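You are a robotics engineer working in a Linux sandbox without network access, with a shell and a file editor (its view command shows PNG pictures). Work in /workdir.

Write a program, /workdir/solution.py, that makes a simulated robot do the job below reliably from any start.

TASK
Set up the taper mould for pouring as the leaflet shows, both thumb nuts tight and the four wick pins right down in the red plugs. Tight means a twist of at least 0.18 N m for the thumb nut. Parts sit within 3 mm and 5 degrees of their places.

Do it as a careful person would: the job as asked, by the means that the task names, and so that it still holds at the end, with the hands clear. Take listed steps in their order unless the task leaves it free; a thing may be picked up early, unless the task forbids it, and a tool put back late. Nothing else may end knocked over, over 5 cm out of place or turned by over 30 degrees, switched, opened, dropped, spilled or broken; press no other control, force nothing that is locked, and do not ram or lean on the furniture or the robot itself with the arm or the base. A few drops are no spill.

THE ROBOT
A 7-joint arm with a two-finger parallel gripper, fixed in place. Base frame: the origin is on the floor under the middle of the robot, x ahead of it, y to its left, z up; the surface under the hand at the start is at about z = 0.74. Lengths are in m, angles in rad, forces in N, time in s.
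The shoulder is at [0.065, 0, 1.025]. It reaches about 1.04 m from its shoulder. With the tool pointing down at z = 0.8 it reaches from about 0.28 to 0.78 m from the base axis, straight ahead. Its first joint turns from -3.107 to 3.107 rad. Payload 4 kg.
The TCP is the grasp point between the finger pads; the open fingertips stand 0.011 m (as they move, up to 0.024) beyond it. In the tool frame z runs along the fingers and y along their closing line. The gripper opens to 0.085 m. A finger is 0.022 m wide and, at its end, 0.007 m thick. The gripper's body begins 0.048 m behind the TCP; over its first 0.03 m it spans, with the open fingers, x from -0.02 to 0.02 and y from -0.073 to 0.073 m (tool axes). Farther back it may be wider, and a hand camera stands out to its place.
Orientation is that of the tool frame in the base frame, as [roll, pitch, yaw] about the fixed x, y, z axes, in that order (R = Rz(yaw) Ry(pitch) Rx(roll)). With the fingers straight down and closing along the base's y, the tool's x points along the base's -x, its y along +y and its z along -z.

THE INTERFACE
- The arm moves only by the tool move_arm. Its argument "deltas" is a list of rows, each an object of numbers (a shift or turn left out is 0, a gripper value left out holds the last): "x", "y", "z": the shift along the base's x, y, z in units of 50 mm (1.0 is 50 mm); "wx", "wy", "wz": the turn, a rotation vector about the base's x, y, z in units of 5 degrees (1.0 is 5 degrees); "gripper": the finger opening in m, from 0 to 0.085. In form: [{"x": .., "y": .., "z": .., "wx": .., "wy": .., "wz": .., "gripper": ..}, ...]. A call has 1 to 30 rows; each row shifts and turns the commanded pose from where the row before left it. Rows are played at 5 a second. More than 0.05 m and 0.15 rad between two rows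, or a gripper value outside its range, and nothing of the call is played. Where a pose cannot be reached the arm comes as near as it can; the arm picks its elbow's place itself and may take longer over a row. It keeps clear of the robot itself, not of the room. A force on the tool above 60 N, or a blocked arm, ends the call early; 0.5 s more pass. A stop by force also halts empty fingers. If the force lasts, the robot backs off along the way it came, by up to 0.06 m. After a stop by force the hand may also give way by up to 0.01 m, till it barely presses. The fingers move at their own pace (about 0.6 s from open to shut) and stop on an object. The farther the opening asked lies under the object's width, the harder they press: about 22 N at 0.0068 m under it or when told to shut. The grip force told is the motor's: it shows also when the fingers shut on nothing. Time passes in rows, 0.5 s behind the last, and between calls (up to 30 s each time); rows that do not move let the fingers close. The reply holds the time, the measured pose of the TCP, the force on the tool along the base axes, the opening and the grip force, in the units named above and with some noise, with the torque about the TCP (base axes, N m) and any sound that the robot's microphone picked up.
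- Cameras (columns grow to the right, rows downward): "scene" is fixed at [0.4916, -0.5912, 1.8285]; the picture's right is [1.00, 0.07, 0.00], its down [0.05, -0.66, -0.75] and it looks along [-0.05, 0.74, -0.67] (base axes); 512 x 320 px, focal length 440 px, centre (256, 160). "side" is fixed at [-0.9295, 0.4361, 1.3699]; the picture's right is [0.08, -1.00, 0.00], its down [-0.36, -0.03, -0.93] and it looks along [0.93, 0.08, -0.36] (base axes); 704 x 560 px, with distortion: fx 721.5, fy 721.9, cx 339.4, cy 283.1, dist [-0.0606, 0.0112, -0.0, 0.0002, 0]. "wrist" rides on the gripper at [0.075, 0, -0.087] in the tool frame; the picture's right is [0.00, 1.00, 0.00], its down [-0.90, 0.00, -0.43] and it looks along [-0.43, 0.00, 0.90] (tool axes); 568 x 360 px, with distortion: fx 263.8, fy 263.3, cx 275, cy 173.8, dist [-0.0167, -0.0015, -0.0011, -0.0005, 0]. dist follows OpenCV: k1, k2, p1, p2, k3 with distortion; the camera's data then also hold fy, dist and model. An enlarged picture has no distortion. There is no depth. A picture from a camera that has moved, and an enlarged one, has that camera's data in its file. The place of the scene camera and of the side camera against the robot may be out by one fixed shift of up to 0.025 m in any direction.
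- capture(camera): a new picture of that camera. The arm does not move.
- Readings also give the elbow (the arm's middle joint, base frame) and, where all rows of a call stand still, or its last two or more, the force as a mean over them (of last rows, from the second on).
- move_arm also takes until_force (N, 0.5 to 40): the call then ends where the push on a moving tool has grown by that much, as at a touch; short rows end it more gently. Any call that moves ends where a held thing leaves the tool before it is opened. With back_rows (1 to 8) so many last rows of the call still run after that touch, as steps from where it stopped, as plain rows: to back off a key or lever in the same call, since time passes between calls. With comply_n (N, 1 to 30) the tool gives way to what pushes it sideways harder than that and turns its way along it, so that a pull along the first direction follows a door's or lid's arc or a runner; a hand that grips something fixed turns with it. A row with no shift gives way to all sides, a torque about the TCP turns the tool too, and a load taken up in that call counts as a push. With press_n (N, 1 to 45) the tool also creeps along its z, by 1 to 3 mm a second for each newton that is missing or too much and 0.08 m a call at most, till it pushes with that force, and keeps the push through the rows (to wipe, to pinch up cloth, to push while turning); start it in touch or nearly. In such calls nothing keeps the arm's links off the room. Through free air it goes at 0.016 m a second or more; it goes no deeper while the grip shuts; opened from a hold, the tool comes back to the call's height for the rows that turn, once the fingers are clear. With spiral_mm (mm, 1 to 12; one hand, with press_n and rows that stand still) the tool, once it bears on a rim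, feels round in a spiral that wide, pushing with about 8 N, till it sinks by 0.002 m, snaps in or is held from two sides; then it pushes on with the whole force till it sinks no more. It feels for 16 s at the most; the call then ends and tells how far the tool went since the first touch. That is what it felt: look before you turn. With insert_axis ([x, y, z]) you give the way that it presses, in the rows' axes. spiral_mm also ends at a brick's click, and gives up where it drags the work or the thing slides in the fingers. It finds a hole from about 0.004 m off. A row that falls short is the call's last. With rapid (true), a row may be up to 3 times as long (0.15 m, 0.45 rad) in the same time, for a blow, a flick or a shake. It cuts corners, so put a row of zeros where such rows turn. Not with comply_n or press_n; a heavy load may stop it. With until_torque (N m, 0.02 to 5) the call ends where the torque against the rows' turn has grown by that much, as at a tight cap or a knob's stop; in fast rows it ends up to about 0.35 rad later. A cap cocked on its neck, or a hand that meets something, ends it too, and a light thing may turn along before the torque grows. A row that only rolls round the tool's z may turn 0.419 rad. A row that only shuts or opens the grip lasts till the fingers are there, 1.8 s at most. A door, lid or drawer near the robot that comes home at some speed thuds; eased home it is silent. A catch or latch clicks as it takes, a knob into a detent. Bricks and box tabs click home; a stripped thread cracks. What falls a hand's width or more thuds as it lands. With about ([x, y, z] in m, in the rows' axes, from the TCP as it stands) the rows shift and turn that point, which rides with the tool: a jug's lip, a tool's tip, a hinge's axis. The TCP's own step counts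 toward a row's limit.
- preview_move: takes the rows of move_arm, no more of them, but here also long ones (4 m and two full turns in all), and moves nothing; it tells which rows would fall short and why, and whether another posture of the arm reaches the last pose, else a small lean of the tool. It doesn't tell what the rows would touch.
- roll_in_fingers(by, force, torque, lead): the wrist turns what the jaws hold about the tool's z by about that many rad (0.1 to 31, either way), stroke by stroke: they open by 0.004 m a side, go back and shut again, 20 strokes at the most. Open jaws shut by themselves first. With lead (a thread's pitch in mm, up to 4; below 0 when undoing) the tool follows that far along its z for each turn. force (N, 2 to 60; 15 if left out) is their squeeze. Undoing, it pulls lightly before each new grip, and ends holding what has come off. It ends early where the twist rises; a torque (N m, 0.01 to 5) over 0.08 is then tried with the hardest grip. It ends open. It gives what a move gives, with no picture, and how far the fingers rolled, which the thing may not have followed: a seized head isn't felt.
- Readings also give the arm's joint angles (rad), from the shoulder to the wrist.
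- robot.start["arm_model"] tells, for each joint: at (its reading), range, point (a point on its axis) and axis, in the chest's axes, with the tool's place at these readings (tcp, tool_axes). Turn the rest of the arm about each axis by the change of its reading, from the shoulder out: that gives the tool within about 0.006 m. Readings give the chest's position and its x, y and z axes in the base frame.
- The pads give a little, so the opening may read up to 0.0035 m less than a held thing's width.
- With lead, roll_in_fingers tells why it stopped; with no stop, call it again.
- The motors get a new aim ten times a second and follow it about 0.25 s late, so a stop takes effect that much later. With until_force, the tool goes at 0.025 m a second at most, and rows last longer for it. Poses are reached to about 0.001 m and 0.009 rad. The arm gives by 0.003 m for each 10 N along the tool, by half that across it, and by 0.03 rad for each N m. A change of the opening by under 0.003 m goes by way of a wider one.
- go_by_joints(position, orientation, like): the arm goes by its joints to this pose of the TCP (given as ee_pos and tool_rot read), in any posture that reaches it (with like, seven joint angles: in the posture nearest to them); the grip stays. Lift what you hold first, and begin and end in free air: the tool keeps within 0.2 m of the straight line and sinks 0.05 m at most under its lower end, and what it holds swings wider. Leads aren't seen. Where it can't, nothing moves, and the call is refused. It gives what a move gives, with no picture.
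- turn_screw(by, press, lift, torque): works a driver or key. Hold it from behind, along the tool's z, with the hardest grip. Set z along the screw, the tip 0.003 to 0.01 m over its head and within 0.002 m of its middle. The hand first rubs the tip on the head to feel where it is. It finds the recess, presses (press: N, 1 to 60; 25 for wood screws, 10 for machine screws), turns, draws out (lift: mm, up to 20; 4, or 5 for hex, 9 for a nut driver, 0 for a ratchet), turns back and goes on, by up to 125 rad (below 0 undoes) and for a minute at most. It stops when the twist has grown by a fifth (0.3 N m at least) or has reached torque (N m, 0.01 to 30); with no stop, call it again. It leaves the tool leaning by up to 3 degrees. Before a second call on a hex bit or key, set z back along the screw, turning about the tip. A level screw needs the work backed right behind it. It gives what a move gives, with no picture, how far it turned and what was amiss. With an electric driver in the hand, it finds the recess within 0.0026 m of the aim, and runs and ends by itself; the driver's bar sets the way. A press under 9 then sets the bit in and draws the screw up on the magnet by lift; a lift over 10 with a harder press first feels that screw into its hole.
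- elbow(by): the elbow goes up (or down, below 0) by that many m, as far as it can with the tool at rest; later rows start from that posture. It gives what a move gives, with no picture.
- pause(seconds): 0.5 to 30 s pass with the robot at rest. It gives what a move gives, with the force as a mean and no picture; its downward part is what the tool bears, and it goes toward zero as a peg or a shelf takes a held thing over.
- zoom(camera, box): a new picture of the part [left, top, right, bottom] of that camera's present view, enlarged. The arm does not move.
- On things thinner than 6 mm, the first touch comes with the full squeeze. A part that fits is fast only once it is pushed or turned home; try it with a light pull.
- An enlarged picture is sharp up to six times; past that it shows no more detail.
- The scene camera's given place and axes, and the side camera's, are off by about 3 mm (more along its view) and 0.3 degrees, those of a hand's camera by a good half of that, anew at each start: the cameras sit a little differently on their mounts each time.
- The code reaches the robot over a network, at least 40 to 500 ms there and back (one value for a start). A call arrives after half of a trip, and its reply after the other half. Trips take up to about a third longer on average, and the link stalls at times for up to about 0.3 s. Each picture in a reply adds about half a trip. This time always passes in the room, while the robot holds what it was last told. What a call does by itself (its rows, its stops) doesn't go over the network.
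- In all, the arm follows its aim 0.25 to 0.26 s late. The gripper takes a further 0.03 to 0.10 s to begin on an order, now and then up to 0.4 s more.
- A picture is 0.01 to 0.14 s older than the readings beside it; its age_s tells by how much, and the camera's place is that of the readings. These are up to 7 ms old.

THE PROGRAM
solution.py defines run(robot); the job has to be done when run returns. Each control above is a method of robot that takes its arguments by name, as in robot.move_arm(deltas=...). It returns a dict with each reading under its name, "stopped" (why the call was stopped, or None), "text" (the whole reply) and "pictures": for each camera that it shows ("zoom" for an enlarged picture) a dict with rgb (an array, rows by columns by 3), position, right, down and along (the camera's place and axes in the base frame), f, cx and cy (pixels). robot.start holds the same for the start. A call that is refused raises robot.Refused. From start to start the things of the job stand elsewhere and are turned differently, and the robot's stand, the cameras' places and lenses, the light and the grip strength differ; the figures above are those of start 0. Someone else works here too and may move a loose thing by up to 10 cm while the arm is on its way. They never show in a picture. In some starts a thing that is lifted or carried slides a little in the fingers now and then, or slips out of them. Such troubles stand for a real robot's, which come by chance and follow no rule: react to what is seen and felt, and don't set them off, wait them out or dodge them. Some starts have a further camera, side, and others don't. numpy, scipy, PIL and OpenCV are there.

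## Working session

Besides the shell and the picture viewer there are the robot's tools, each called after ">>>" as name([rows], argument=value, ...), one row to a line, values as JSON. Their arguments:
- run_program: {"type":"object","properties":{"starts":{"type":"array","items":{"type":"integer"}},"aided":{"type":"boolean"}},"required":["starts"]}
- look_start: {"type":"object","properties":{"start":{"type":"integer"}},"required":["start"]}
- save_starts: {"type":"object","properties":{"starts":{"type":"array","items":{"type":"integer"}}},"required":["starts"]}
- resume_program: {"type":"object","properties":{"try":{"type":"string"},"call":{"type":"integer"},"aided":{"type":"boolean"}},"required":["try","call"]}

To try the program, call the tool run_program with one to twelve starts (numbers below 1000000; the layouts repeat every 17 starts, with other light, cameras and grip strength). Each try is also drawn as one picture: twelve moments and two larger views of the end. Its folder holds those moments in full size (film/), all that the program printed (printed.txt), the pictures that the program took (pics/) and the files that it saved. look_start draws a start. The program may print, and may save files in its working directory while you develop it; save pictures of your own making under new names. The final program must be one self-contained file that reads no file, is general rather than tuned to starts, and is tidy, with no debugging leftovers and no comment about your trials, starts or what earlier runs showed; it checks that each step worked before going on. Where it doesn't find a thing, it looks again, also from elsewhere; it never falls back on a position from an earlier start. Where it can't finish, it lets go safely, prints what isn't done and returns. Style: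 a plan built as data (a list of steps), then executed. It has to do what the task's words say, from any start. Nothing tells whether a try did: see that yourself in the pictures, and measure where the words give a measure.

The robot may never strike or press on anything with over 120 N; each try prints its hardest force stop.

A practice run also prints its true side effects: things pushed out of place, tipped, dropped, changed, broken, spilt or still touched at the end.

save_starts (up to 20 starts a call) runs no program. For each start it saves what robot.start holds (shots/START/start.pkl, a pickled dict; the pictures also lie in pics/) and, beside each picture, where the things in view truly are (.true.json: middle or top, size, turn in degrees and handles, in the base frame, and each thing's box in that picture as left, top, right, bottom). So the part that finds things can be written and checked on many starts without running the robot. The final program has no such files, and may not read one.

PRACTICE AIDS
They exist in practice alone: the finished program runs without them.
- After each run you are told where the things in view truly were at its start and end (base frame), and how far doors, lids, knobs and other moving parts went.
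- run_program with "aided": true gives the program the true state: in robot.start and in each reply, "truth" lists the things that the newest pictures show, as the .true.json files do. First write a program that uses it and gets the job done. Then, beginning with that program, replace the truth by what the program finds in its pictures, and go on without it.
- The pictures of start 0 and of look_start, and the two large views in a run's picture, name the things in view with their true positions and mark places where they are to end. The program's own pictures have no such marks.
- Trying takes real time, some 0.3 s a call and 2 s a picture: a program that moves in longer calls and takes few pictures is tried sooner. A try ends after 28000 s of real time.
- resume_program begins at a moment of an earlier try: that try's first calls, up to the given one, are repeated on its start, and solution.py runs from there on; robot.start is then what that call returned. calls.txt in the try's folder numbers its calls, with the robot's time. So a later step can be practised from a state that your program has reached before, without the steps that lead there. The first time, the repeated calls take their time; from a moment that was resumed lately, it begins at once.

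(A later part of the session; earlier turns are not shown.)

```bash
cd /workdir && cat src/h_job.py
```

```text
# ---------------------------------------------------------------------------------------------------
# The job
# ---------------------------------------------------------------------------------------------------

BEARINGS = np.arange(-57, 118, 13.4) * DEG
UPRIGHT, LYING = np.eye(3), turn(90 * DEG * Y)
SNUG, TIGHT = 0.06, 0.27


class Setback(Exception):
    """Something went wrong that another look and another go may mend."""


class Unfinished(Exception):
    """The job cannot be taken further."""


def beside(point):
    """The bearings of the stations round a point."""
    return np.clip(bearing(point), BEARINGS[2], BEARINGS[-3]) + np.arange(-2, 3) * 13 * DEG


class Job:
    def __init__(self, robot):
        self.arm = Arm(robot)
        self.scene = None
        self.held = None
        self.hold = None

    # Moving about

    def load(self):
        """The solids of the hand and of what it holds, in the tool frame."""
        solids = hand(round(self.arm.width + 2 * MM, 3))
        if self.held is None:
            return solids
        low, high = self.held.corners.min(0), self.held.corners.max(0)
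        return solids + [Solid(False, (low + high) / 2, (high - low) / 2)]

    def overhead(self, tool):
        return raised(tool, skin(self.load(), 0.05), OVERHEAD)

    def check_grip(self):
        if self.held is not None and self.arm.width < 2 * MM:
            name, self.held = self.held.kind.name, None
            raise Setback(f"the {name} has left the fingers")

    def travel(self, tool, opening=None):
        """Goes over everything to a pose in free air."""
        for _ in range(3):
            obstacles = self.scene.obstacles() if self.scene else COLUMN
            path = way(self.arm.tool, tool, self.load(), obstacles, 0.03 if self.held else 0.044)
            self.arm.follow(path, opening)
            self.check_grip()
            if self.arm.near(tool, 6 * MM):
                return
            if self.held is None:
                self.arm.untangle()
        raise Setback("the arm did not get there")

    def lower(self, tool, step=0.02):
        """Goes straight to a pose, ready to stop at a touch."""
        self.arm.go(tool, step, until_force=6)
        self.check_grip()
        if not self.arm.near(tool, 5 * MM):
            raise Setback("the hand met something on its way down")

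    def rise(self, height):
        """Goes straight up as far as the arm reaches, and gives up a part that does not come."""
        arm = self.arm
        lift = next((lift for lift in (height, height / 2) if joints(shifted(arm.tool, lift * Z))), height / 4)
        arm.shift(lift * Z, 0.015, until_force=20)
        self.check_grip()
        if self.held is not None and arm.reply["wrist_force"][2] < -15:
            name, self.held = self.held.kind.name, None
            arm.grip(self.hold.width + 8 * MM)
            raise Setback(f"the {name} is stuck")

    # Looking

    def past_load(self, view):
        return view.behind([(self.arm.tool @ self.held.place, self.held.kind.solids)] if self.held else [])

    def picture_of(self, points, margin):
        return self.past_load(self.arm.picture_of(points, margin))

    def survey(self, angles, radius=0.5, height=1.24):
        """Pictures of the bench from stations on an arc round the shoulder."""
        arm, views = self.arm, []
        here = bearing(arm.tool[:3, 3])
        for angle in angles if abs(here - angles[0]) < abs(here - angles[-1]) else angles[::-1]:
            self.travel(station(angle, radius, height), None if self.held else FULL_OPENING)
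            views += [self.past_load(arm.picture(box)) for box in ((0.035, 0, 0.635, 0.6), (0.265, 0, 0.865, 0.6))]
        return views

    def views_from(self, tools, points):
        views = []
        for tool in tools:
            self.travel(tool, None if self.held else FULL_OPENING)
            views.append(self.picture_of(points, 0.08))
        return views

    def views_of_mould(self):
        """Pictures of the mould from all sides, and from close above it."""
        base = self.scene.base
        tools = [facing(base.middle + 0.03 * Z, bearing(base.middle) + heading * DEG, pitch * DEG, 0.35)
                 for heading, pitch in ((60, 17), (134, -40), (226, 17), (300, -40))]
        for side in (90, -90):
            rotation = base.place[:3, :3] @ pointing(side * DEG)
            tools.append(pose(base.middle - 0.04 * rotation[:, 0], rotation))
        tools = [self.overhead(tool) for tool in tools]
        obstacles = self.scene.obstacles()
        return self.views_from([tool for tool in filter(joints, tools) if clearance(tool, self.load(), obstacles) > 0.015],
                               base.corners)

    def find_base(self, rounds):
        """Surveys the bench till the base shows, or the head that sits over it; returns its pose and the views."""
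        topped = self.scene is not None and HEAD_SEAT in self.scene.seated
        kind, floor = (HEAD, HEAD_SEAT.home) if topped else (BASE, 0)
        views = []
        for angles, radius in rounds:
            views += self.survey(angles, radius)
            for place, quality in Chart(views, *WORKSPACE).find(kind, 1, floors=[floor])[:1]:
                if quality > 0.5:
                    return level(place), views
        raise Unfinished("the base is not to be seen")

    def begin(self):
        """Finds the base, learns from it how the camera sits, and finds everything else."""
        arm = self.arm
        arm.shift(max(0, 1.14 - arm.tool[2, 3]) * Z)
        arm.untangle()
        place, views = self.find_base([(BEARINGS, 0.5), (BEARINGS + 7 * DEG, 0.42)])
        self.scene = scene = Scene(place, views)
        arm.mount, place, quality = calibrate(BASE, place, scene.screened(self.views_of_mould()))
        if quality < 0.5:
            self.scene, arm.mount = None, np.eye(4)
            raise Setback("the base is not as it was seen")
        for view in views:
            view.camera = view.camera @ arm.mount
        scene.move_base(place)
        chart = scene.chart(views, *WORKSPACE)
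        scene.fixtures, scene.spots = chart.fixtures(), chart.clearings()
        self.take_stock(chart, undisturbed=True)
        self.search()

    def take_stock(self, chart, undisturbed=False):
        """Finds what is missing on a chart. Whatever may have fallen, or shows badly, gets a closer look."""
        scene = self.scene
        for kind in filter(scene.missing, MOVABLE):
            wanted = scene.missing(kind)
            for place, quality in chart.find(kind, wanted, scene.middles(kind), (0, 25, 135))[:wanted + 2]:
                if scene.missing(kind) and apart(kind, place, scene.middles(kind)):
                    if undisturbed and quality > 0.65 and lean(place) < 10 * DEG:
                        scene.loose.append(Thing(kind, place))
                    elif quality > 0.15:
                        self.study(Thing(kind, place))

    def study(self, thing):
        """Looks from several sides at what may be a part, and notes how it lies if it is one."""
        scene, kind = self.scene, thing.kind
        points = np.vstack([thing.corners + shift for shift in 0.025 * circle(4)])
        views = self.views_from(viewpoints(points.mean(0), scene.obstacles(), 4), points)
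        if views:
            chart = Chart(scene.screened(views, thing), thing.middle, 0.06 + np.ptp(kind.corners, axis=0).max() / 2)
            place, quality = chart.examine(kind, scene.middles(kind))
            if quality > 0.55:
                scene.loose.append(Thing(kind, place))

    def search(self, point=None):
        """Looks for missing things: round a point first, then all over the bench, then from elsewhere."""
        scene = self.scene
        rounds = [(BEARINGS, 0.5, 1.24, WORKSPACE), (BEARINGS + 7 * DEG, 0.58, 1.2, WORKSPACE)]
        if point is not None:
            rounds.insert(0, (beside(point), 0.5, 1.24, (point, 0.33)))
        for angles, radius, height, area in rounds:
            if any(map(scene.missing, MOVABLE)):
                views = self.survey(angles, radius, height)
                scene.confirm(views)
                self.take_stock(scene.chart(views, *area))

    def inspect(self):
        """Measures the base anew and checks the seats that show; tells if they are filled as they were."""
        scene = self.scene
        for _ in range(3):
            views = self.views_of_mould()
            place, quality = fit(BASE, scene.base.place, scene.screened(views, scene.base), leeway(5, 0.01, 0.01, 2), 8 * MM)
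            if quality > 0.55:
                break
            scene.move_base(self.find_base([(beside(scene.base.middle), 0.5), (BEARINGS, 0.45)])[0])
        else:
            raise Unfinished("the base cannot be measured")
        scene.move_base(place)
        before = set(scene.seated)
        for seat in reversed(SEATS):
            if not scene.covered(seat) and (seat in before or self.held is None and scene.missing(seat.kind)):
                scene.check_seat(seat, views, {seat.foot, seat.home})
        return set(scene.seated) == before

    def mould_stands(self):
        """Checks with one picture that the mould is where it was; if it is not, inspects it."""
        scene = self.scene
        top = scene.seated.get(HEAD_SEAT, scene.base)
        views = scene.screened([self.picture_of(top.corners, 0.15)], top)
        place, quality = fit(top.kind, top.place, views, leeway(3, 0.01, 0.01, 1), 5 * MM)
        if quality > 0.45 and norm(carry(place, top.kind.corners) - top.corners, axis=1).max() < 2 * MM:
            return True
        if not self.inspect():
            raise Setback("the mould has been disturbed")
        return False

    def look_in_hand(self):
        """Measures how the held part sits in the fingers, wherever it has slid to; tells if that was seen."""
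        arm, held = self.arm, self.held
        views = [arm.picture_of(carry(arm.tool, held.corners), 0.3).seen_from(arm.tool)]
        spread = np.array([3 * MM, 0.5 * MM, 3 * MM, 1 * DEG, 4 * DEG, 1 * DEG])
        guesses = [shifted(turned(held.place, angle * DEG * Y, 0.015 * Z), np.array([x, 0, z]) * MM)
                   for angle in both(8, 16, 26) for z in (0, 6, 12) for x in both(6)]
        place, quality = best_fit(held.kind, guesses, views, spread, 4 * MM, 0.6)
        if quality > 0.45:
            held.place = place
        return quality > 0.45

    def check_seat(self, seat, *feet):
        corners = carry(self.scene.place_of(seat, seat.foot), skin(seat.kind.solids[:1], 0.05))
        if not self.scene.check_seat(seat, [self.picture_of(corners, 0.5 if seat.kind.round else 0.05)], feet):
            raise Setback(f"the {seat.kind.name} does not sit as it should")

    # Handling

    def take(self, thing, move):
        """Looks at a part from overhead and from close by, grips it and lifts it."""
        arm, scene, kind = self.arm, self.scene, thing.kind
        hold, opening = move.hold, move.pick.opening
        thing.place = move.pick.tool @ inverse(hold.tool)
        self.travel(self.overhead(shifted(move.pick.tool, 0.04 * Z)), opening)
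        if not scene.confirm([arm.picture((0.15, 0, 0.85, 0.7))]):
            raise Setback("something has been moved")
        scene.loose.remove(thing)
        views = []
        for close in (False, True):
            views += scene.screened([arm.picture_of(thing.corners, 0.4 if kind in (PLUG, TUBE, NUT) else 0.1)], thing)
            thing.place = locate(thing, views, 3 * MM if close else 6 * MM)
            if agreement(kind, thing.place, views[-1:]) < 0.45 * min(1, 2 * visible(kind, thing.place, views[-1])):
                raise Setback(f"the {kind.name} is not as it was seen")
            tool = thing.place @ hold.tool
            least = FLOOR if close else thing.corners[:, 2].max() + 0.025
            self.lower(shifted(tool, max(0, least - lowest(tool, hold.width)) * Z), 0.01 if close else 0.02)
        arm.settle(tool, 0.8 * MM)
        arm.grip(0)
        if not -5 * MM < arm.width - hold.width < 2.5 * MM:
            arm.grip(opening)
            raise Setback(f"the fingers did not close on the {kind.name}")
        self.held, self.hold = Thing(kind, inverse(arm.tool) @ thing.place), hold
        self.rise(0.04)

    def let_go(self):
        """Opens the fingers and draws the hand back; returns the part where it was left."""
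        thing = Thing(self.held.kind, self.arm.tool @ self.held.place)
        self.arm.grip(self.hold.width + 8 * MM)
        self.held = None
        self.rise(0.045)
        return thing

    def set_down(self, place):
        """Lowers the held part on a clearing till it bears, and lets it go."""
        self.travel(self.overhead(place @ inverse(self.held.place)))
        self.look_in_hand()
        tool = place @ inverse(self.held.place)
        self.travel(self.overhead(tool))
        self.arm.go(shifted(tool, -3 * MM * Z), 0.01, until_force=5)
        self.check_grip()
        self.scene.loose.append(self.let_go())

    def put_away(self):
        kind, obstacles = self.held.kind, self.scene.obstacles()
        here = Thing(kind, self.arm.tool @ self.held.place)
        for rest in [LYING] if kind is PIN else [UPRIGHT, LYING]:
            for place in self.scene.clearings(here, rest):
                drop = stance(kind, place, self.hold, obstacles, 0.04, (4 * MM,))
                if drop.tool is not None:
                    return self.set_down(drop.tool @ inverse(self.hold.tool))
        if kind is PIN:
            return self.lay_pin_down()
        raise Unfinished(f"there is no room to set the {kind.name} down")

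    def stage(self, thing):
        """Moves a part to a clearing where it is handier, upright if that can be done; tells if it could."""
        kind, obstacles = thing.kind, self.scene.obstacles(thing)
        for rest in [UPRIGHT] * (kind is not PIN) + [LYING] * bool(lean(thing.place) > 25 * DEG):
            places = self.scene.clearings(thing, rest)
            for place, move in zip(places, transfers(kind, thing.place, places, HOLDS[kind], obstacles)):
                if move.hold and handy(kind, place, obstacles):
                    self.take(thing, move)
                    self.set_down(move.drop.tool @ inverse(move.hold.tool))
                    return True
        return False

    def drag(self, thing):
        """Draws a part that cannot be gripped a little way, with the fingertips on its top; tells if it could."""
        arm, scene = self.arm, self.scene
        over = thing.skin[norm((thing.skin - thing.middle)[:, :2], axis=1) < thing.kind.width * 0.6]
        slide = scene.way_out(thing)
        tool = fingertips_on(np.array([*thing.middle[:2], over[:, 2].max()]), scene.obstacles(thing), slide)
        if tool is None:
            return False
        self.travel(self.overhead(tool), 0)
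        scene.loose.remove(thing)
        arm.go(shifted(tool, -4 * MM * Z), 0.01, until_force=4)
        arm.shift(slide, 4 * MM, until_force=15)
        self.rise(0.04)
        self.study(Thing(thing.kind, shifted(thing.place, slide * 0.7)))
        self.search(thing.middle)
        return True

    def rearrange(self, things):
        """Moves one of some parts to a clearing, or else a neighbour that hems it in, or else drags it free."""
        scene = self.scene
        neighbours = [other for other in scene.loose if other not in things and any(
            other.gap(thing) < 0.06 and not handy(thing.kind, thing.place, scene.obstacles(thing))
            and handy(thing.kind, thing.place, scene.obstacles(thing, other)) for thing in things)]
        if not any(map(self.stage, things + neighbours)) and not any(map(self.drag, things)):
            raise Unfinished(f"the {things[0].kind.name} cannot be gripped")

    def fetch(self, seat):
        """Clears a seat, and takes up the part that is handiest for it."""
        scene, kind = self.scene, seat.kind
        for _ in range(12):
            goal = Thing(kind, scene.place_of(seat, seat.foot))
            parts = [thing for thing in scene.loose if thing.kind is kind]
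            if not parts:
                raise Unfinished(f"no further {kind.name} is to be seen")
            strays = [thing for thing in scene.loose
                      if goal.gap(thing) < 0.012 or distance(BASE.solids[:1], carry(
                          inverse(scene.base.place), thing.skin) * (X + Y) + 0.01 * Z).min() < -4 * MM]
            moves = {thing: next(transfers(kind, thing.place, [goal.place], seating_holds(kind), scene.obstacles(thing),
                                           (seat.entry - seat.foot + 10) * MM)) for thing in parts}
            thing = min(parts, key=lambda part: moves[part].cost - 100 * (part in strays))
            if moves[thing].hold and all(stray is thing for stray in strays):
                return self.take(thing, moves[thing])
            self.rearrange(strays or parts)
        raise Unfinished(f"no {kind.name} can be made ready")

    def approach(self, seat):
        """Brings the held part over its seat, checking on the mould on the way; returns the part's place."""
        kind, depth = seat.kind, (seat.entry - seat.foot) * MM
        for _ in range(3):
            drop = stance(kind, self.scene.place_of(seat, seat.foot), self.hold, self.scene.obstacles(), depth + 0.01, (4 * MM,))
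            if drop.tool is None:
                break
            place = drop.tool @ inverse(self.hold.tool)
            above = from_polar(*polar(drop.tool)[:4], 0, 0)
            sides = [shifted(above, side * place[:3, 1]) for side in ((0,) if kind.round else (-0.1, 0.1))]
            self.travel(self.overhead(min(sides, key=lambda tool: abs(polar(tool)[1] - 0.4))))
            if self.mould_stands():
                if not self.look_in_hand():
                    break
                tool = place @ inverse(self.held.place)
                if not joints(tool) or clearance(tool, hand(self.hold.width + 8 * MM), self.scene.obstacles()) < 0.3 * MM:
                    break
                self.travel(self.overhead(tool))
                self.lower(shifted(tool, (depth + 6 * MM) * Z))
                return place
        raise Setback(f"the {kind.name} cannot be brought to its seat")

    def hole_for(self, seat, place):
        """A pin's place, moved under its hole as the guide shows it from here."""
        guide = self.scene.seated[GUIDE_SEAT]
        hole = np.array([seat.x, 0, 8]) * MM
        views = self.scene.screened([self.picture_of(carry(guide.place, hole + circle(8) * 0.03), 0.15)], guide)
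        seen, quality = fit(GUIDE, guide.place, views, leeway(1.5, 0.01, 0.01, 0.2), 2.5 * MM)
        return shifted(place, (carry(seen, hole) - place[:3, 3]) * (X + Y)) if quality > 0.5 else place

    def set_in(self, seat, place):
        """Lowers the held part into its seat by feel; tells if it got there."""
        arm, kind, depth = self.arm, seat.kind, (seat.entry - seat.foot) * MM

        def left():
            self.check_grip()
            return (arm.tool @ self.held.place)[2, 3] - place[2, 3]

        for _ in range(3):
            if not self.look_in_hand():
                break
            if kind is PIN:
                place = self.hole_for(seat, place)
            tool = place @ inverse(self.held.place)
            arm.settle(tool, 0.6 * MM, self.held.corners)
            bears = not arm.go(tool if kind is PIN else shifted(tool, -4 * MM * Z), 2.5 * MM, until_force=5)
            if left() > 2.5 * MM and kind is not PIN:
                arm.feel_in()
            if left() < 5 * MM if kind is PIN else bears and left() < 2.5 * MM:
                return True
            arm.shift((depth + 6 * MM - left()) * Z, 0.01, until_force=20)
        return False

    # The steps

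    def place(self, seat):
        """Fetches a part and sets it in its seat."""
        if seat in self.scene.seated:
            return
        self.fetch(seat)
        if not any(self.set_in(seat, self.approach(seat)) for _ in range(2)):
            raise Setback(f"the {seat.kind.name} does not go in")
        self.let_go()
        self.check_seat(seat, *{seat.foot, seat.home})

    def screw(self, seat, turns, twist=None):
        """Turns a nut down by so many turns, or within them till it takes a twist."""
        arm, scene = self.arm, self.scene
        hold = min(seating_holds(NUT), key=lambda hold: abs(hold.tool[2, 3] - fingertip(hold.width) - 5.5 * MM))
        for _ in range(2):
            nut = scene.seated[seat]
            tool = stance(NUT, nut.place, hold, scene.obstacles(nut), 0.02, (6 * MM,)).tool
            if tool is None:
                raise Unfinished("there is no room to turn the nut")
            self.travel(self.overhead(tool), hold.width + 12 * MM)
            if self.mould_stands():
                break
        self.lower(nut.place @ pose(rotation=nut.place[:3, :3].T @ tool[:3, :3] @ hold.tool[:3, :3].T) @ hold.tool, 0.01)
        arm.settle(tool, 0.5 * MM)
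        _, taken = arm.roll(turns, twist or SNUG)
        self.rise(0.045)
        self.check_seat(seat, seat.home)
        self.rise(0.1)
        arm.untangle()
        if twist and not taken:
            raise Setback("the nut did not take the twist")

    def press(self, seat):
        """Pushes a pin right down with the shut fingertips."""
        arm, scene = self.arm, self.scene
        top = carry(scene.place_of(seat, seat.home), PIN.corners[:, 2].max() * Z)
        tool = fingertips_on(top, scene.obstacles(scene.seated[seat]))
        if tool is None:
            raise Unfinished("there is no room to press the pin")
        self.travel(self.overhead(tool), 0)
        arm.settle(tool, 0.8 * MM)
        bears = not arm.go(shifted(tool, -8 * MM * Z), 2 * MM, until_force=15)
        proud = arm.tool[2, 3] - tool[2, 3]
        arm.shift(0.045 * Z, 0.015)
        arm.grip(0.04)
        if not bears or abs(proud) > 6 * MM:
            raise Setback("the pin is not right down")
        self.check_seat(seat, seat.home)

    def look_over(self, _):
        if not self.inspect():
            raise Setback("the mould is not as it should be")

    def recover(self):
        """Gets the hand free and empty, and takes stock."""
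        point = self.arm.tool[:3, 3]
        self.rise(0.05)
        if self.held is not None:
            self.put_away()
        self.inspect()
        self.search(point)

    def leave(self):
        """Sets down what is held and takes the open hand up and away."""
        if self.held is not None:
            self.rise(0.05)
            self.put_away()
        self.travel(station(bearing(self.arm.tool[:3, 3]), 0.45, 1.24), FULL_OPENING)


Step = namedtuple("Step", "words action seat details", defaults=((),))
PLAN = [
    *(Step(f"plug {k} in its socket", Job.place, seat) for k, seat in enumerate(PLUGS, 1)),
    *(Step(f"tube {k} on its plug", Job.place, seat) for k, seat in enumerate(TUBES, 1)),
    Step("pouring head on the tubes", Job.place, HEAD_SEAT),
    Step("pin guide on the head", Job.place, GUIDE_SEAT),
    # One nut tightened alone would tip the head over the outer tube, so both come down before either pulls.
    Step("thumb nut 1 on its stud", Job.place, NUTS[0]),
    Step("thumb nut 1 run down", Job.screw, NUTS[0], (5,)),
    Step("thumb nut 2 on its stud", Job.place, NUTS[1]),
    Step("thumb nut 2 snug", Job.screw, NUTS[1], (8, SNUG)),
    Step("thumb nut 1 snug", Job.screw, NUTS[0], (3, SNUG)),
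    Step("thumb nut 2 tight", Job.screw, NUTS[1], (3, TIGHT)),
    Step("thumb nut 1 tight", Job.screw, NUTS[0], (3, TIGHT)),
    Step("thumb nut 2 still tight", Job.screw, NUTS[1], (3, TIGHT)),
    *(Step(f"wick pin {k} {words}", action, seat) for k, seat in enumerate(PINS, 1)
      for words, action in (("through the guide", Job.place), ("right down in its plug", Job.press))),
    Step("the whole mould looked over", Job.look_over, HEAD_SEAT),
]


def work(job, done):
    """Takes the steps in their order. After a setback, those whose part has left its seat are taken again."""
    setbacks, upset = 0, False
    while len(done) < len(PLAN):
        step = next(step for step in PLAN if step not in done)
        try:
            if job.scene is None:
                job.begin()
            elif upset:
                job.recover()
                done -= {step for step in done if step.seat not in job.scene.seated}
            else:
                step.action(job, step.seat, *step.details)
                done.add(step)
            upset = False
        except (Setback, job.arm.robot.Refused) as setback:
            print(f"{step.words}: {setback}")
            setbacks, upset = setbacks + 1, True
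            if setbacks > 25:
                raise Unfinished("too much has gone wrong") from setback


def run(robot):
    job, done = Job(robot), set()
    try:
        work(job, done)
    except Unfinished as reason:
        print(f"Stopping: {reason}")
    try:
        job.leave()
    except (Setback, Unfinished, robot.Refused) as reason:
        print(f"While leaving: {reason}")
    for step in PLAN:
        if step not in done:
            print(f"Not done: {step.words}")
```

```bash
cd /workdir && cat dev/trace.py dev/util.py dev/ed.py dev/stat.py dev/show.py dev/tfind.py dev/tplan.py; ls runs; nproc; free -m
```

```text
# ---- development only ----
import pickle as _pk, time as _tm, traceback as _tb
np.set_printoptions(precision=1,suppress=True,linewidth=200,sign=' ',floatmode='fixed')
_F=open('trace.txt','w'); _N=[0]; _T={}; _FITS=[]; _Q=[0]; _JOB=[None]
def _log(*a): print(*a,file=_F,flush=True)
_NAMES={'base':'mould base','plug':'tip plug','tube':'mould tube','head':'pouring head','guide':'pin guide','pin':'wick pin','nut':'thumb nut'}
class _Proxy:
    def __init__(s,r): s._r=r; s.start=r.start; s.Refused=r.Refused; _T['t']=r.start.get('truth',[])
    def __getattr__(s,name):
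        def call(**k):
            try: r=getattr(s._r,name)(**k)
            except s.Refused as e: _log('   REFUSED',name,str(e)[:150]); raise
            _N[0]+=1
            if r.get('truth'): _T['t']=r['truth']
            if name=='zoom': r['pictures']['zoom']['n']=_N[0]
            else:
                o={a:b for a,b in k.items() if a not in('deltas','position','orientation','like','insert_axis')}
                snd=[l for l in r['text'].split('\n') if 'sound' in l or 'hear' in l or 'first touch' in l or 'rolled' in l]
                _log('   #%d t%.0f %s[%d] %s p'%(_N[0],r.get('clock',0),name[:4],len(k.get('deltas',[])),o or ''),np.array(r['ee_pos'])*1e3,'F',np.array(r['wrist_force']),'w%.1f'%(r['gripper_width']*1e3),'j3 %.1f j7 %.1f'%(r['joint angles'][2],r['joint angles'][6]),(r['stopped'] or '')[:110],*snd)
            return r
        return call
_vi=View.__init__
def _vinit(s,p): _vi(s,p); s.n=p.get('n')
View.__init__=_vinit
def _wrap(cls,name,quiet=False):
    f=getattr(cls,name)
    def g(*a,**k):
        t=_tm.process_time()
        if not quiet: _log('>',name,*[(x.kind.name,x.x) for x in a if isinstance(x,Seat)],*[(x.kind.name,(x.middle*1e3).round().tolist(),round(lean(x.place)/DEG)) for x in a if isinstance(x,Thing)])
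        _Q[0]+=quiet
        try: return f(*a,**k)
        except (Setback,Unfinished) as e:
            if not getattr(e,'told',0): _log('!!',type(e).__name__,e); e.told=1
            raise
        finally:
            _Q[0]-=quiet
            if _tm.process_time()-t>8 and name in('find','choose','clearings','stage'): _log('   cpu',name,'%.0f'%(_tm.process_time()-t))
    setattr(cls,name,g)
for _n in 'begin search take set_in set_down stage let_go approach follow_base put_away look_in_hand hole_for check_seat recover choose clearings measure_base inspect'.split():
    if hasattr(Job,_n): _wrap(Job,_n)
_wrap(Chart,'find',True)
def _truth(kind,place):
    mid=carry(place,(kind.skin.max(0)+kind.skin.min(0))/2)
    c=[np.array(t['centre']) for t in _T['t'] if t['name']==_NAMES.get(kind.name)]
    return (mid-min(c,key=lambda x:norm(x-mid)))*1e3 if c else ''
_fit=fit
def fit(kind,guess,views,spread,reach):
    p,q=_fit(kind,guess,views,spread,reach)
    if not _Q[0]:
        inhand=p[2,3]<0.5; w=_JOB[0].arm.tool@p if inhand else p
        if not _Q[1] or q<0.5:
            _log('     fit',kind.name,'pics',[v.n for v in views][-3:],'q%.2f'%q,'d',(carry(p,kind.middle)-carry(guess,kind.middle))*1e3,'rot',turn_between(guess,p)/DEG,'foot%.1f'%((w[2,3]-BENCH)*1e3),'err',_truth(kind,w),'i%d'%len(_FITS))
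            _FITS.append((kind.name,guess,p,spread,reach,[(v.n,v.camera,v.screens) for v in views]))
    return p,q
_Q.append(0)
_cf=Scene.confirm
def _confirm(s,v):
    _Q[1]=1
    try: return _cf(s,v)
    finally: _Q[1]=0
Scene.confirm=_confirm
_ts=Scene.take_stock
def _take_stock(s,*a):
    r=_ts(s,*a); _log('   stock',[(k.name,s.missing(k)) for k in MOVABLE if s.missing(k)],'leaflet',s.leaflet is not None,[(t.kind.name,round(float(norm(_truth(t.kind,t.place)))) if len(_truth(t.kind,t.place)) else '',round(lean(t.place)/DEG)) for t in s.loose]); return r
Scene.take_stock=_take_stock
_cal=calibrate
def calibrate(kind,guess,views):
    m,p,q=_cal(kind,guess,views); _log('   calib',len(views),m[:3,3]*1e3,turn_between(np.eye(4),m)/DEG*10,'q%.2f'%q,'err',_truth(kind,p)); return m,p,q
_ji=Job.__init__
def _jinit(s,r): _ji(s,r); _JOB[0]=s
Job.__init__=_jinit
_run=run
def run(robot):
    t=_tm.time()
    try: _run(_Proxy(robot))
    except Exception: _log(_tb.format_exc()); print(_tb.format_exc()[-600:])
    finally:
        _pk.dump([(k,g,p,s,r,[(n,c,[(a,[tuple(x) for x in b]) for a,b in sc]) for n,c,sc in v]) for k,g,p,s,r,v in _FITS],open('fits.pkl','wb'))
        print('calls',_N[0],'real %.0f cpu %.0f'%(_tm.time()-t,_tm.process_time()))
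import sys, glob, pickle, json, importlib, os
import numpy as np, cv2
np.set_printoptions(precision=2,suppress=True,sign=' ',floatmode='fixed',linewidth=170)
def load_src():
    src=''.join(open(f).read() for f in sorted(glob.glob('/workdir/src/*.py')))
    open('/workdir/dev/sol.py','w').write(src)
    sys.path.insert(0,'/workdir/dev')
    import sol
    return sol
def pic(path):
    c=json.load(open(path[:-4]+'.json')); c['rgb']=cv2.imread(path)[...,::-1].copy(); return c
def draw(S,kind,place,view,im=None,col=(0,255,0),scale=1,reach=3):
    if im is None: im=cv2.resize(np.clip(view.rgb[...,::-1],0,255).astype('u1'),None,fx=scale,fy=scale,interpolation=cv2.INTER_CUBIC)
    P=S.model_edges(kind,S.carry(S.inverse(place),view.eye))[0]; W=S.carry(place,P); W=W[view.shows(W)]
    for u in view.project(W): cv2.circle(im,tuple(int(round(k)) for k in ((u+.5)*scale-.5)*16),16,(255,0,255),-1,cv2.LINE_AA,4)
    m=S.match_edges(kind,place,view,reach)
    for u in m.pixels: cv2.circle(im,tuple(int(round(k)) for k in ((u+.5)*scale-.5)*16),16,col,-1,cv2.LINE_AA,4)
    return im
def grid(ims,cols):
    H=max(i.shape[0] for i in ims); W=max(i.shape[1] for i in ims); rows=(len(ims)+cols-1)//cols
    M=np.zeros((rows*H,cols*W,3),np.uint8)
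    for k,i in enumerate(ims): M[k//cols*H:k//cols*H+i.shape[0],k%cols*W:k%cols*W+i.shape[1]]=i
    return M
def logs():
    out={}
    for f in sorted(glob.glob('/workdir/runs/01[23]_start*/log.pkl')):
        out[int(f.split('start')[1].split('/')[0])]=pickle.load(open(f,'rb'))
    return out
def fits(S,run):
    K={k.name:k for k in S.SIGNS}; out=[]; P=zooms(run)
    for k,g,p,s,r,vs in pickle.load(open(f'/workdir/runs/{run}/fits.pkl','rb')):
        def mk(vs=vs):
            V=[]
            for n,c,sc in vs:
                v=S.View(pic(P[n])); v.camera=c; v.screens=[(a,[S.Solid(*x) for x in b]) for a,b in sc]; V.append(v)
            return V
        out.append((K[k],g,p,s,r,mk))
    return out

def zooms(run):
    files=sorted(glob.glob(f'/workdir/runs/{run}/pics/*_zoom.png'),key=lambda f:int(os.path.basename(f).split('_')[0]))
    calls=[int(l.split()[0]) for l in open(f'/workdir/runs/{run}/calls.txt') if l.strip().endswith('zoom')]
    return dict(zip(calls[len(calls)-len(files):],files))
def sub(p,*pairs):
    p='/workdir/src/'+p; s=open(p).read()
    for a,b in pairs:
        if isinstance(a,tuple): i=s.index(a[0]); a=s[i:s.index(a[1],i+1)] if a[1] else s[i:]
        assert s.count(a)==1,(s.count(a),a)
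        s=s.replace(a,b)
    open(p,'w').write(s)
import sys,re,glob,numpy as np,collections
np.set_printoptions(precision=1,suppress=True,sign=' ',floatmode='fixed',linewidth=200)
G=collections.defaultdict(list)
for f in [f for a in sys.argv[1:] for f in glob.glob(f'/workdir/runs/{a}*/trace.txt')]:
    ctx='';k=0
    for l in open(f):
        if l.startswith('>'): ctx=l.split()[1]; k=0
        m=re.match(r'\s+fit (\w+) pics .*q([\d.]+) d \[(.*?)\] rot \[(.*?)\] foot(\S+) err (\[.*?\])?',l)
        if m:
            k+=1
            e=[float(x) for x in m[6][1:-1].split()] if m[6] else [np.nan]*3
            G[(ctx,m[1],k if ctx=='take' else 0)].append([float(m[2]),*map(float,m[3].split()),*map(float,m[4].split()),*e])
for key in sorted(G):
    if key[2] in(1,2): continue
    A=np.array(G[key]); print('%-12s %-5s %d n%3d q min %.2f med %.2f'%(*key,len(A),A[:,0].min(),np.median(A[:,0])),'d',A[:,1:4].mean(0),A[:,1:4].std(0),'rot',A[:,4:7].mean(0),A[:,4:7].std(0),'err',np.nanmedian(A[:,7:],0),np.nanmedian(abs(A[:,7:]-np.nanmedian(A[:,7:],0)),0)*1.5)
import sys; sys.path.insert(0,'/workdir/dev')
from util import *
S=load_src(); ims=[]
for a in sys.argv[1:]:
    run,idx=a.split(':'); F=fits(S,run)
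    for i in idx.split(','):
        k,g,p,s,r,mk=F[int(i)]; v=mk()[-1]; im=draw(S,k,p,v,scale=640/v.size[0]); cv2.putText(im,f'{run} i{i}',(5,15),0,.5,(255,255,255)); ims.append(im)
cv2.imwrite('/tmp/show.png',grid(ims,2 if len(ims)<5 else 3)); print('ok')
import sys; sys.path.insert(0,'/workdir/dev')
from util import *
import time
S=load_src(); L=logs()
N={'base':'mould base','plug':'tip plug','tube':'mould tube','head':'pouring head','guide':'pin guide','pin':'wick pin','nut':'thumb nut','leaflet':'x'}
def views(s):
    T,log=L[s]
    V=[S.View(z).behind([(tool,S.hand(w+.002))]) for t,tool,w,z in log if t=='survey']
    B=S.Chart(V,(0.35,0.2),0.75).find(S.BASE,1)[0]
    m,p,q=S.calibrate(S.BASE,S.pose([*B[:2,3],0.74],S.turn(np.arctan2(B[1,0],B[0,0])*S.Z)),[S.View(z).behind([(tool,S.hand(w+.002))]) for t,tool,w,z in log if t!='survey'])
    for v in V: v.camera=v.camera@m
    return V,S.Chart(V,(0.35,0.2),0.75).bench_under(p[:3,3])
if __name__=='__main__':
  for s,(T,log) in L.items():
    if len(sys.argv)>1 and str(s) not in sys.argv: continue
    V,bench=views(s)
    print('==',s)
    for kind in S.SIGNS:
        if kind is S.BASE: continue
        t0=time.time(); C=S.Chart(V,(0.35,0.2),0.75,bench); F=C.find(kind,kind.count)
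        if kind is S.LEAFLET and F: V=[v.behind([(F[0],[S.block(218,(-6,315),(-2,14))])]) for v in V]
        tr=[np.array(t['centre']) for t in T if t['name']==N[kind.name]]
        mid=(kind.skin.max(0)+kind.skin.min(0))/2
        err=lambda p:min([1000*np.linalg.norm(S.carry(p,mid)-c) for c in tr]+[999])
        print(' %-7s %d %.0fs'%(kind.name,len(F),time.time()-t0),' '.join('%s%d:%.2f/%.2f(%.0f,%.0f)'%('*' if any(p is f for f in F) else '',i,sc,q,err(p),np.degrees(S.lean(p))) for i,sc,p,q in sorted(C.dbg,key=lambda d:-d[3]*d[1])[:kind.count+2]))
import sys; sys.path.insert(0,'/workdir/dev')
from util import *
import time
t0=time.time(); S=load_src(); print('load %.1f'%(time.time()-t0),{k.name:len(v) for k,v in S.HOLDS.items()})
from tfind import views,L
for s in L:
    if len(sys.argv)>1 and str(s) not in sys.argv: continue
    V,bench=views(s); things=[]
    for kind in S.SIGNS:
        C=S.Chart(V,(0.35,0.2),0.75,bench); F=C.find(kind,kind.count)
        if kind is S.LEAFLET and F: V=[v.behind([(F[0],[S.block(218,(-6,315),(-2,14))])]) for v in V]
        things+=[(kind,p) for p in F]
    fx=C.fixtures(); pts,room=C.clearings()
    pickle.dump(([(k.name,p) for k,p in things],fx,pts,room),open(f'/tmp/w{s}.pkl','wb'))
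    print(s,[(k.name,sum(a is k for a,_ in things)) for k in S.SIGNS if sum(a is k for a,_ in things)!=k.count],len(fx),len(pts))
002_start0
003_start0
004_start10
006_start10
007_start10
008_start10
009_start0
009_start1
009_start15
009_start19
009_start24
009_start28
009_start31
009_start5
010_start1
010_start10
011_start10
012_start51
012_start52
012_start53
012_start54
012_start55
012_start56
012_start57
012_start58
012_start59
013_start51
013_start55
013_start56
013_start66
014_start57
014_start61
015_start57
016_start57
016_start61
016_start68
016_start69
2
               total        used        free      shared  buff/cache   available
Mem:            3987         269        3818          13          47        3718
Swap:              0           0           0
```

```bash
cd /workdir && ls runs/016_start57 runs/016_start57/film; ls pics | head; cat runs/016_start57/printed.txt; head -c 5000 runs/016_start57/trace.txt; ls shots
```

```text
runs/016_start57:
calls.txt
film
film.png
fits.pkl
pics
printed.txt
solution.py
trace.txt

runs/016_start57/film:
00_0s.png
01_18s.png
02_41s.png
03_72s.png
04_96s.png
05_154s.png
06_204s.png
07_247s.png
08_318s.png
09_374s.png
10_470s.png
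11_550s.png
tube 2 on its plug: the tube is not in the fingers
tube 4 on its plug: the tube is not in the fingers
tube 4 on its plug: the tube is not in the fingers
Stopping: no tube can be gripped
Not done: tube 4 on its plug
Not done: pouring head on the tubes
Not done: pin guide on the head
Not done: thumb nut 1 on its stud
Not done: thumb nut 1 tight
Not done: thumb nut 2 on its stud
Not done: thumb nut 2 tight
Not done: wick pin 1 down in its plug
Not done: wick pin 2 down in its plug
Not done: wick pin 3 down in its plug
Not done: wick pin 4 down in its plug
calls 277 real 902 cpu 92
> begin
   #1 t1 move[3]  p [  440.1    67.4  1140.2] F [-0.9  0.3  0.2] w85.3 j3 -1.2 j7 2.6 
   #2 t5 go_b[0]  p [  440.1    67.6  1140.3] F [-0.3 -0.1  0.5] w85.3 j3 -0.0 j7 2.2 
   #3 t12 move[30]  p [ 456.2 -247.3 1140.2] F [ 0.3  0.9  0.3] w85.3 j3 0.7 j7 -0.3 
   #4 t16 move[15]  p [ 378.8 -389.5 1139.9] F [-0.3 -0.3  0.8] w85.3 j3 1.1 j7 -1.4 
   #7 t18 move[8]  p [ 460.7 -305.3 1139.4] F [ 0.5  0.1 -0.7] w85.3 j3 1.0 j7 -1.4 
   #10 t21 move[8]  p [ 519.4 -203.5 1140.3] F [-0.2  0.1  0.8] w85.3 j3 1.0 j7 -1.4 
   #13 t24 move[8]  p [ 553.4  -91.6 1138.6] F [ 0.1 -0.9  0.0] w85.3 j3 0.9 j7 -1.4 
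   #16 t27 move[8]  p [  562.7    26.0  1139.6] F [ 0.6  0.1  0.1] w85.3 j3 0.9 j7 -1.5 
   #19 t30 move[8]  p [  543.0   140.4  1139.1] F [ 0.4 -0.2  0.3] w85.3 j3 0.8 j7 -1.5 
   #22 t32 move[8]  p [  497.1   250.1  1139.5] F [-0.3  0.3 -0.3] w85.3 j3 0.8 j7 -1.5 
   #25 t35 move[8]  p [  427.1   343.2  1139.3] F [ 0.7  0.5  0.6] w85.3 j3 0.7 j7 -1.5 
   #28 t38 move[8]  p [  337.6   419.6  1138.6] F [-0.5  0.2  0.4] w85.3 j3 0.7 j7 -1.5 
   #31 t41 move[8]  p [  233.3   471.7  1138.9] F [ 0.0  1.1 -1.1] w85.3 j3 0.6 j7 -1.6 
   #34 t44 move[8]  p [  117.6   500.2  1139.6] F [-0.5  0.0  0.8] w85.3 j3 0.2 j7 -1.7 
   #37 t47 move[8]  p [    2.7   499.7  1139.1] F [-0.2 -0.1  0.0] w85.3 j3 -0.3 j7 -1.8 
   #40 t50 move[8]  p [-112.9  472.6 1139.8] F [-0.5  0.0 -0.5] w85.3 j3 -0.7 j7 -2.0 
   #43 t53 move[8]  p [-216.7  419.3 1140.0] F [-0.2 -0.4 -0.6] w85.3 j3 -1.1 j7 -2.1 
   #46 t72 move[30]  p [ 454.5  -69.2 1011.5] F [ 0.1 -0.3 -0.1] w85.3 j3 -0.7 j7 -1.8 
   #47 t74 move[5]  p [ 429.0 -133.5 1003.7] F [ 0.3 -0.5 -0.5] w85.3 j3 -0.7 j7 -1.7 
   #49 t79 move[19]  p [ 385.0   66.3  952.8] F [-0.5  0.5  0.5] w85.3 j3 -0.9 j7 -2.6 
   #51 t84 move[23]  p [ 541.3  -29.7 1003.2] F [-0.3 -1.2 -0.5] w85.3 j3 -1.2 j7 0.1 
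   #53 t89 move[21]  p [468.8 -36.6 922.8] F [ 0.5  0.2  0.5] w85.3 j3 -0.8 j7 -1.7 
   #55 t96 move[30]  p [ 488.9 -114.1  924.1] F [-1.5  0.7  0.4] w85.3 j3 -1.6 j7 1.2 
   #56 t98 move[3]  p [ 488.8 -114.1  924.2] F [-0.1  0.3 -0.6] w85.3 j3 -1.6 j7 1.2 
   calib 5 [-0.1  0.3  2.0] [ 1.5  2.1 -3.0] q0.96 err [ 0.5  0.1  0.0]
   stock [] leaflet True [('head', 1, 2), ('guide', 4, 3), ('plug', 2, 0), ('plug', 2, 0), ('plug', 2, 0), ('plug', 2, 0), ('nut', 2, 0), ('nut', 78, 1), ('tube', 3, 1), ('tube', 3, 1), ('tube', 4, 0), ('tube', 4, 1), ('pin', 3, 1), ('pin', 4, 0), ('pin', 3, 1), ('pin', 3, 1)]
> search
> choose ('plug', -23)
> take ('plug', [511.0, 460.0, 745.0], 0)
   #58 t135 move[30]  p [ 510.5  460.4  923.8] F [ 0.3  1.0  0.5] w47.2 j3 -1.1 j7 -0.4 
     fit plug pics [60] q0.97 d [-0.7 -0.5  0.1] rot [ 0.1 -0.1 -0.0] foot-0.7 err [-0.1 -0.5 -1.6] i0
     fit plug pics [60] q0.99 d [ 0.0  0.0 -0.0] rot [ 0.0  0.0  0.0] foot-0.5 err [-0.1 -0.4 -1.4] i1
   #61 t141 move[7] {'until_force': 6} p [ 509.1  458.7  810.0] F [-0.5  0.2 -0.1] w47.2 j3 -1.0 j7 -0.5 
     fit plug pics [60, 62] q0.97 d [-0.0  0.0  0.1] rot [ 0.1  0.1  0.0] foot-0.4 err [-0.1 -0.4 -1.3] i2
     fit plug pics [60, 62] q0.97 d [-0.0 -0.0  0.0] rot [ 0.0  0.0  0.0] foot-0.5 err [-0.1 -0.4 -1.3] i3
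   #63 t144 move[5] {'until_force': 6} p [ 510.3  460.1  770.1] F [-0.1  0.0 -0.2] w47.2 j3 -1.0 j7 -0.5 
   #64 t145 move[2]  p [ 510.4  460.0  769.8] F [ 0.4  0.5  0.1] w29.0 j3 -1.0 j7 -0.5 
   #65 t147 move[4]  p [ 510.0  460.2  809.8] F [-0.2 -0.1  0.3] w29.0 j3 -1.0 j7 -0.5 
> approach ('plug', -23)
   #66 t154 move[30]  p [455.7 -80.9 945.1] F [ 0.0 -0.2 -0.2] w29.0 j3 -1.2 j7 -0.7 
   #67 t155 move[3]  p [457.3 -80.7 944.8] F [-0.2  0.1 -0.1] w29.0 j3 -1.2 j7 -0.7 
> follow_base
     fit base pics [68] q0.99 d [-0.4  0.2  0.0] rot [ 0.0 -0.0  0.1] foot0.0 err [ 0.1  0.3  0.1] i4
> look_in_hand
     fit plug pics [69] q0.95 d [-1.0 -0.1  0.2] rot [ 0.1  0.4 -0.0] foot174.3 err [-1.3  0.9 -1.6] i5
   #70 t162 move[9] {'until_force': 6} p [458.3 -81.0 797.1] F [ 1.1  0.0 -0.1] w29.0 j3 -0.9 j7 -0.9 
> set_in ('plug', -23)
> look_in_hand
     fit plug pics [71] q0.95 d [ 0.4  0.1 -0.2] rot [-0.0  0.2  0.0] foot26.8 err [-1.0  0.3 -1.0] i6
   #72 t164 move[2] {'until_force': 6} p [457.9 -80.8 791.9] F [-0.5  0.1  0.1] w29.0 j3 -0.9 j7 -0.9 
   #73 t165 move[7] {'until_force': 5} p [458.1 -81.3 786.6] F [-0.8  0.9  0.3] w29.0 j3 -0.9 j7 -0.9 stopped in row 5: the force on the tool changed by as much as was asked; the commanded pose now lies on the ro
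   #74 t183 move[5] {'press_n': 12, 'spiral_mm': 2.5} p [456.1 -80.0 781.9] F [ 2.0 -6.7  7.8] w29.0 j3 -0.9 j7 -0.9  the tool went since the first touch: [-0.0017, 0.0011, -0.0044]
> let_go
   #75 t184 move[2]  p [456.3 -80.1 781.9] F [-0.8 -0.6 -0.5] w37.0 j3 -0.9 j7 -0.9 
   #76 t186 move[5]  p [453.2 -75.4 822.5] F [-0.6  0.0 -0.1] w37.0 j3 -0.9 j7 -0.8 
> check_seat ('plug', -23)
     fit plug pics [77] q1.00 d [-0.5  0.7  0.5] rot [-0.1 -0.8  0.0] foot12.5 err [-0.4  0.1 -0.4] i7
> choose ('plug', 23)
> take ('plug', [525.0, 52.0, 746.0], 0)
   #78 t192 move[11]  p [ 520
1
10
1000
1001
1002
1003
11
12
13
14
15
16
17
18
2
22
3
32
34
35
39
4
49
5
6
7
8
9
```

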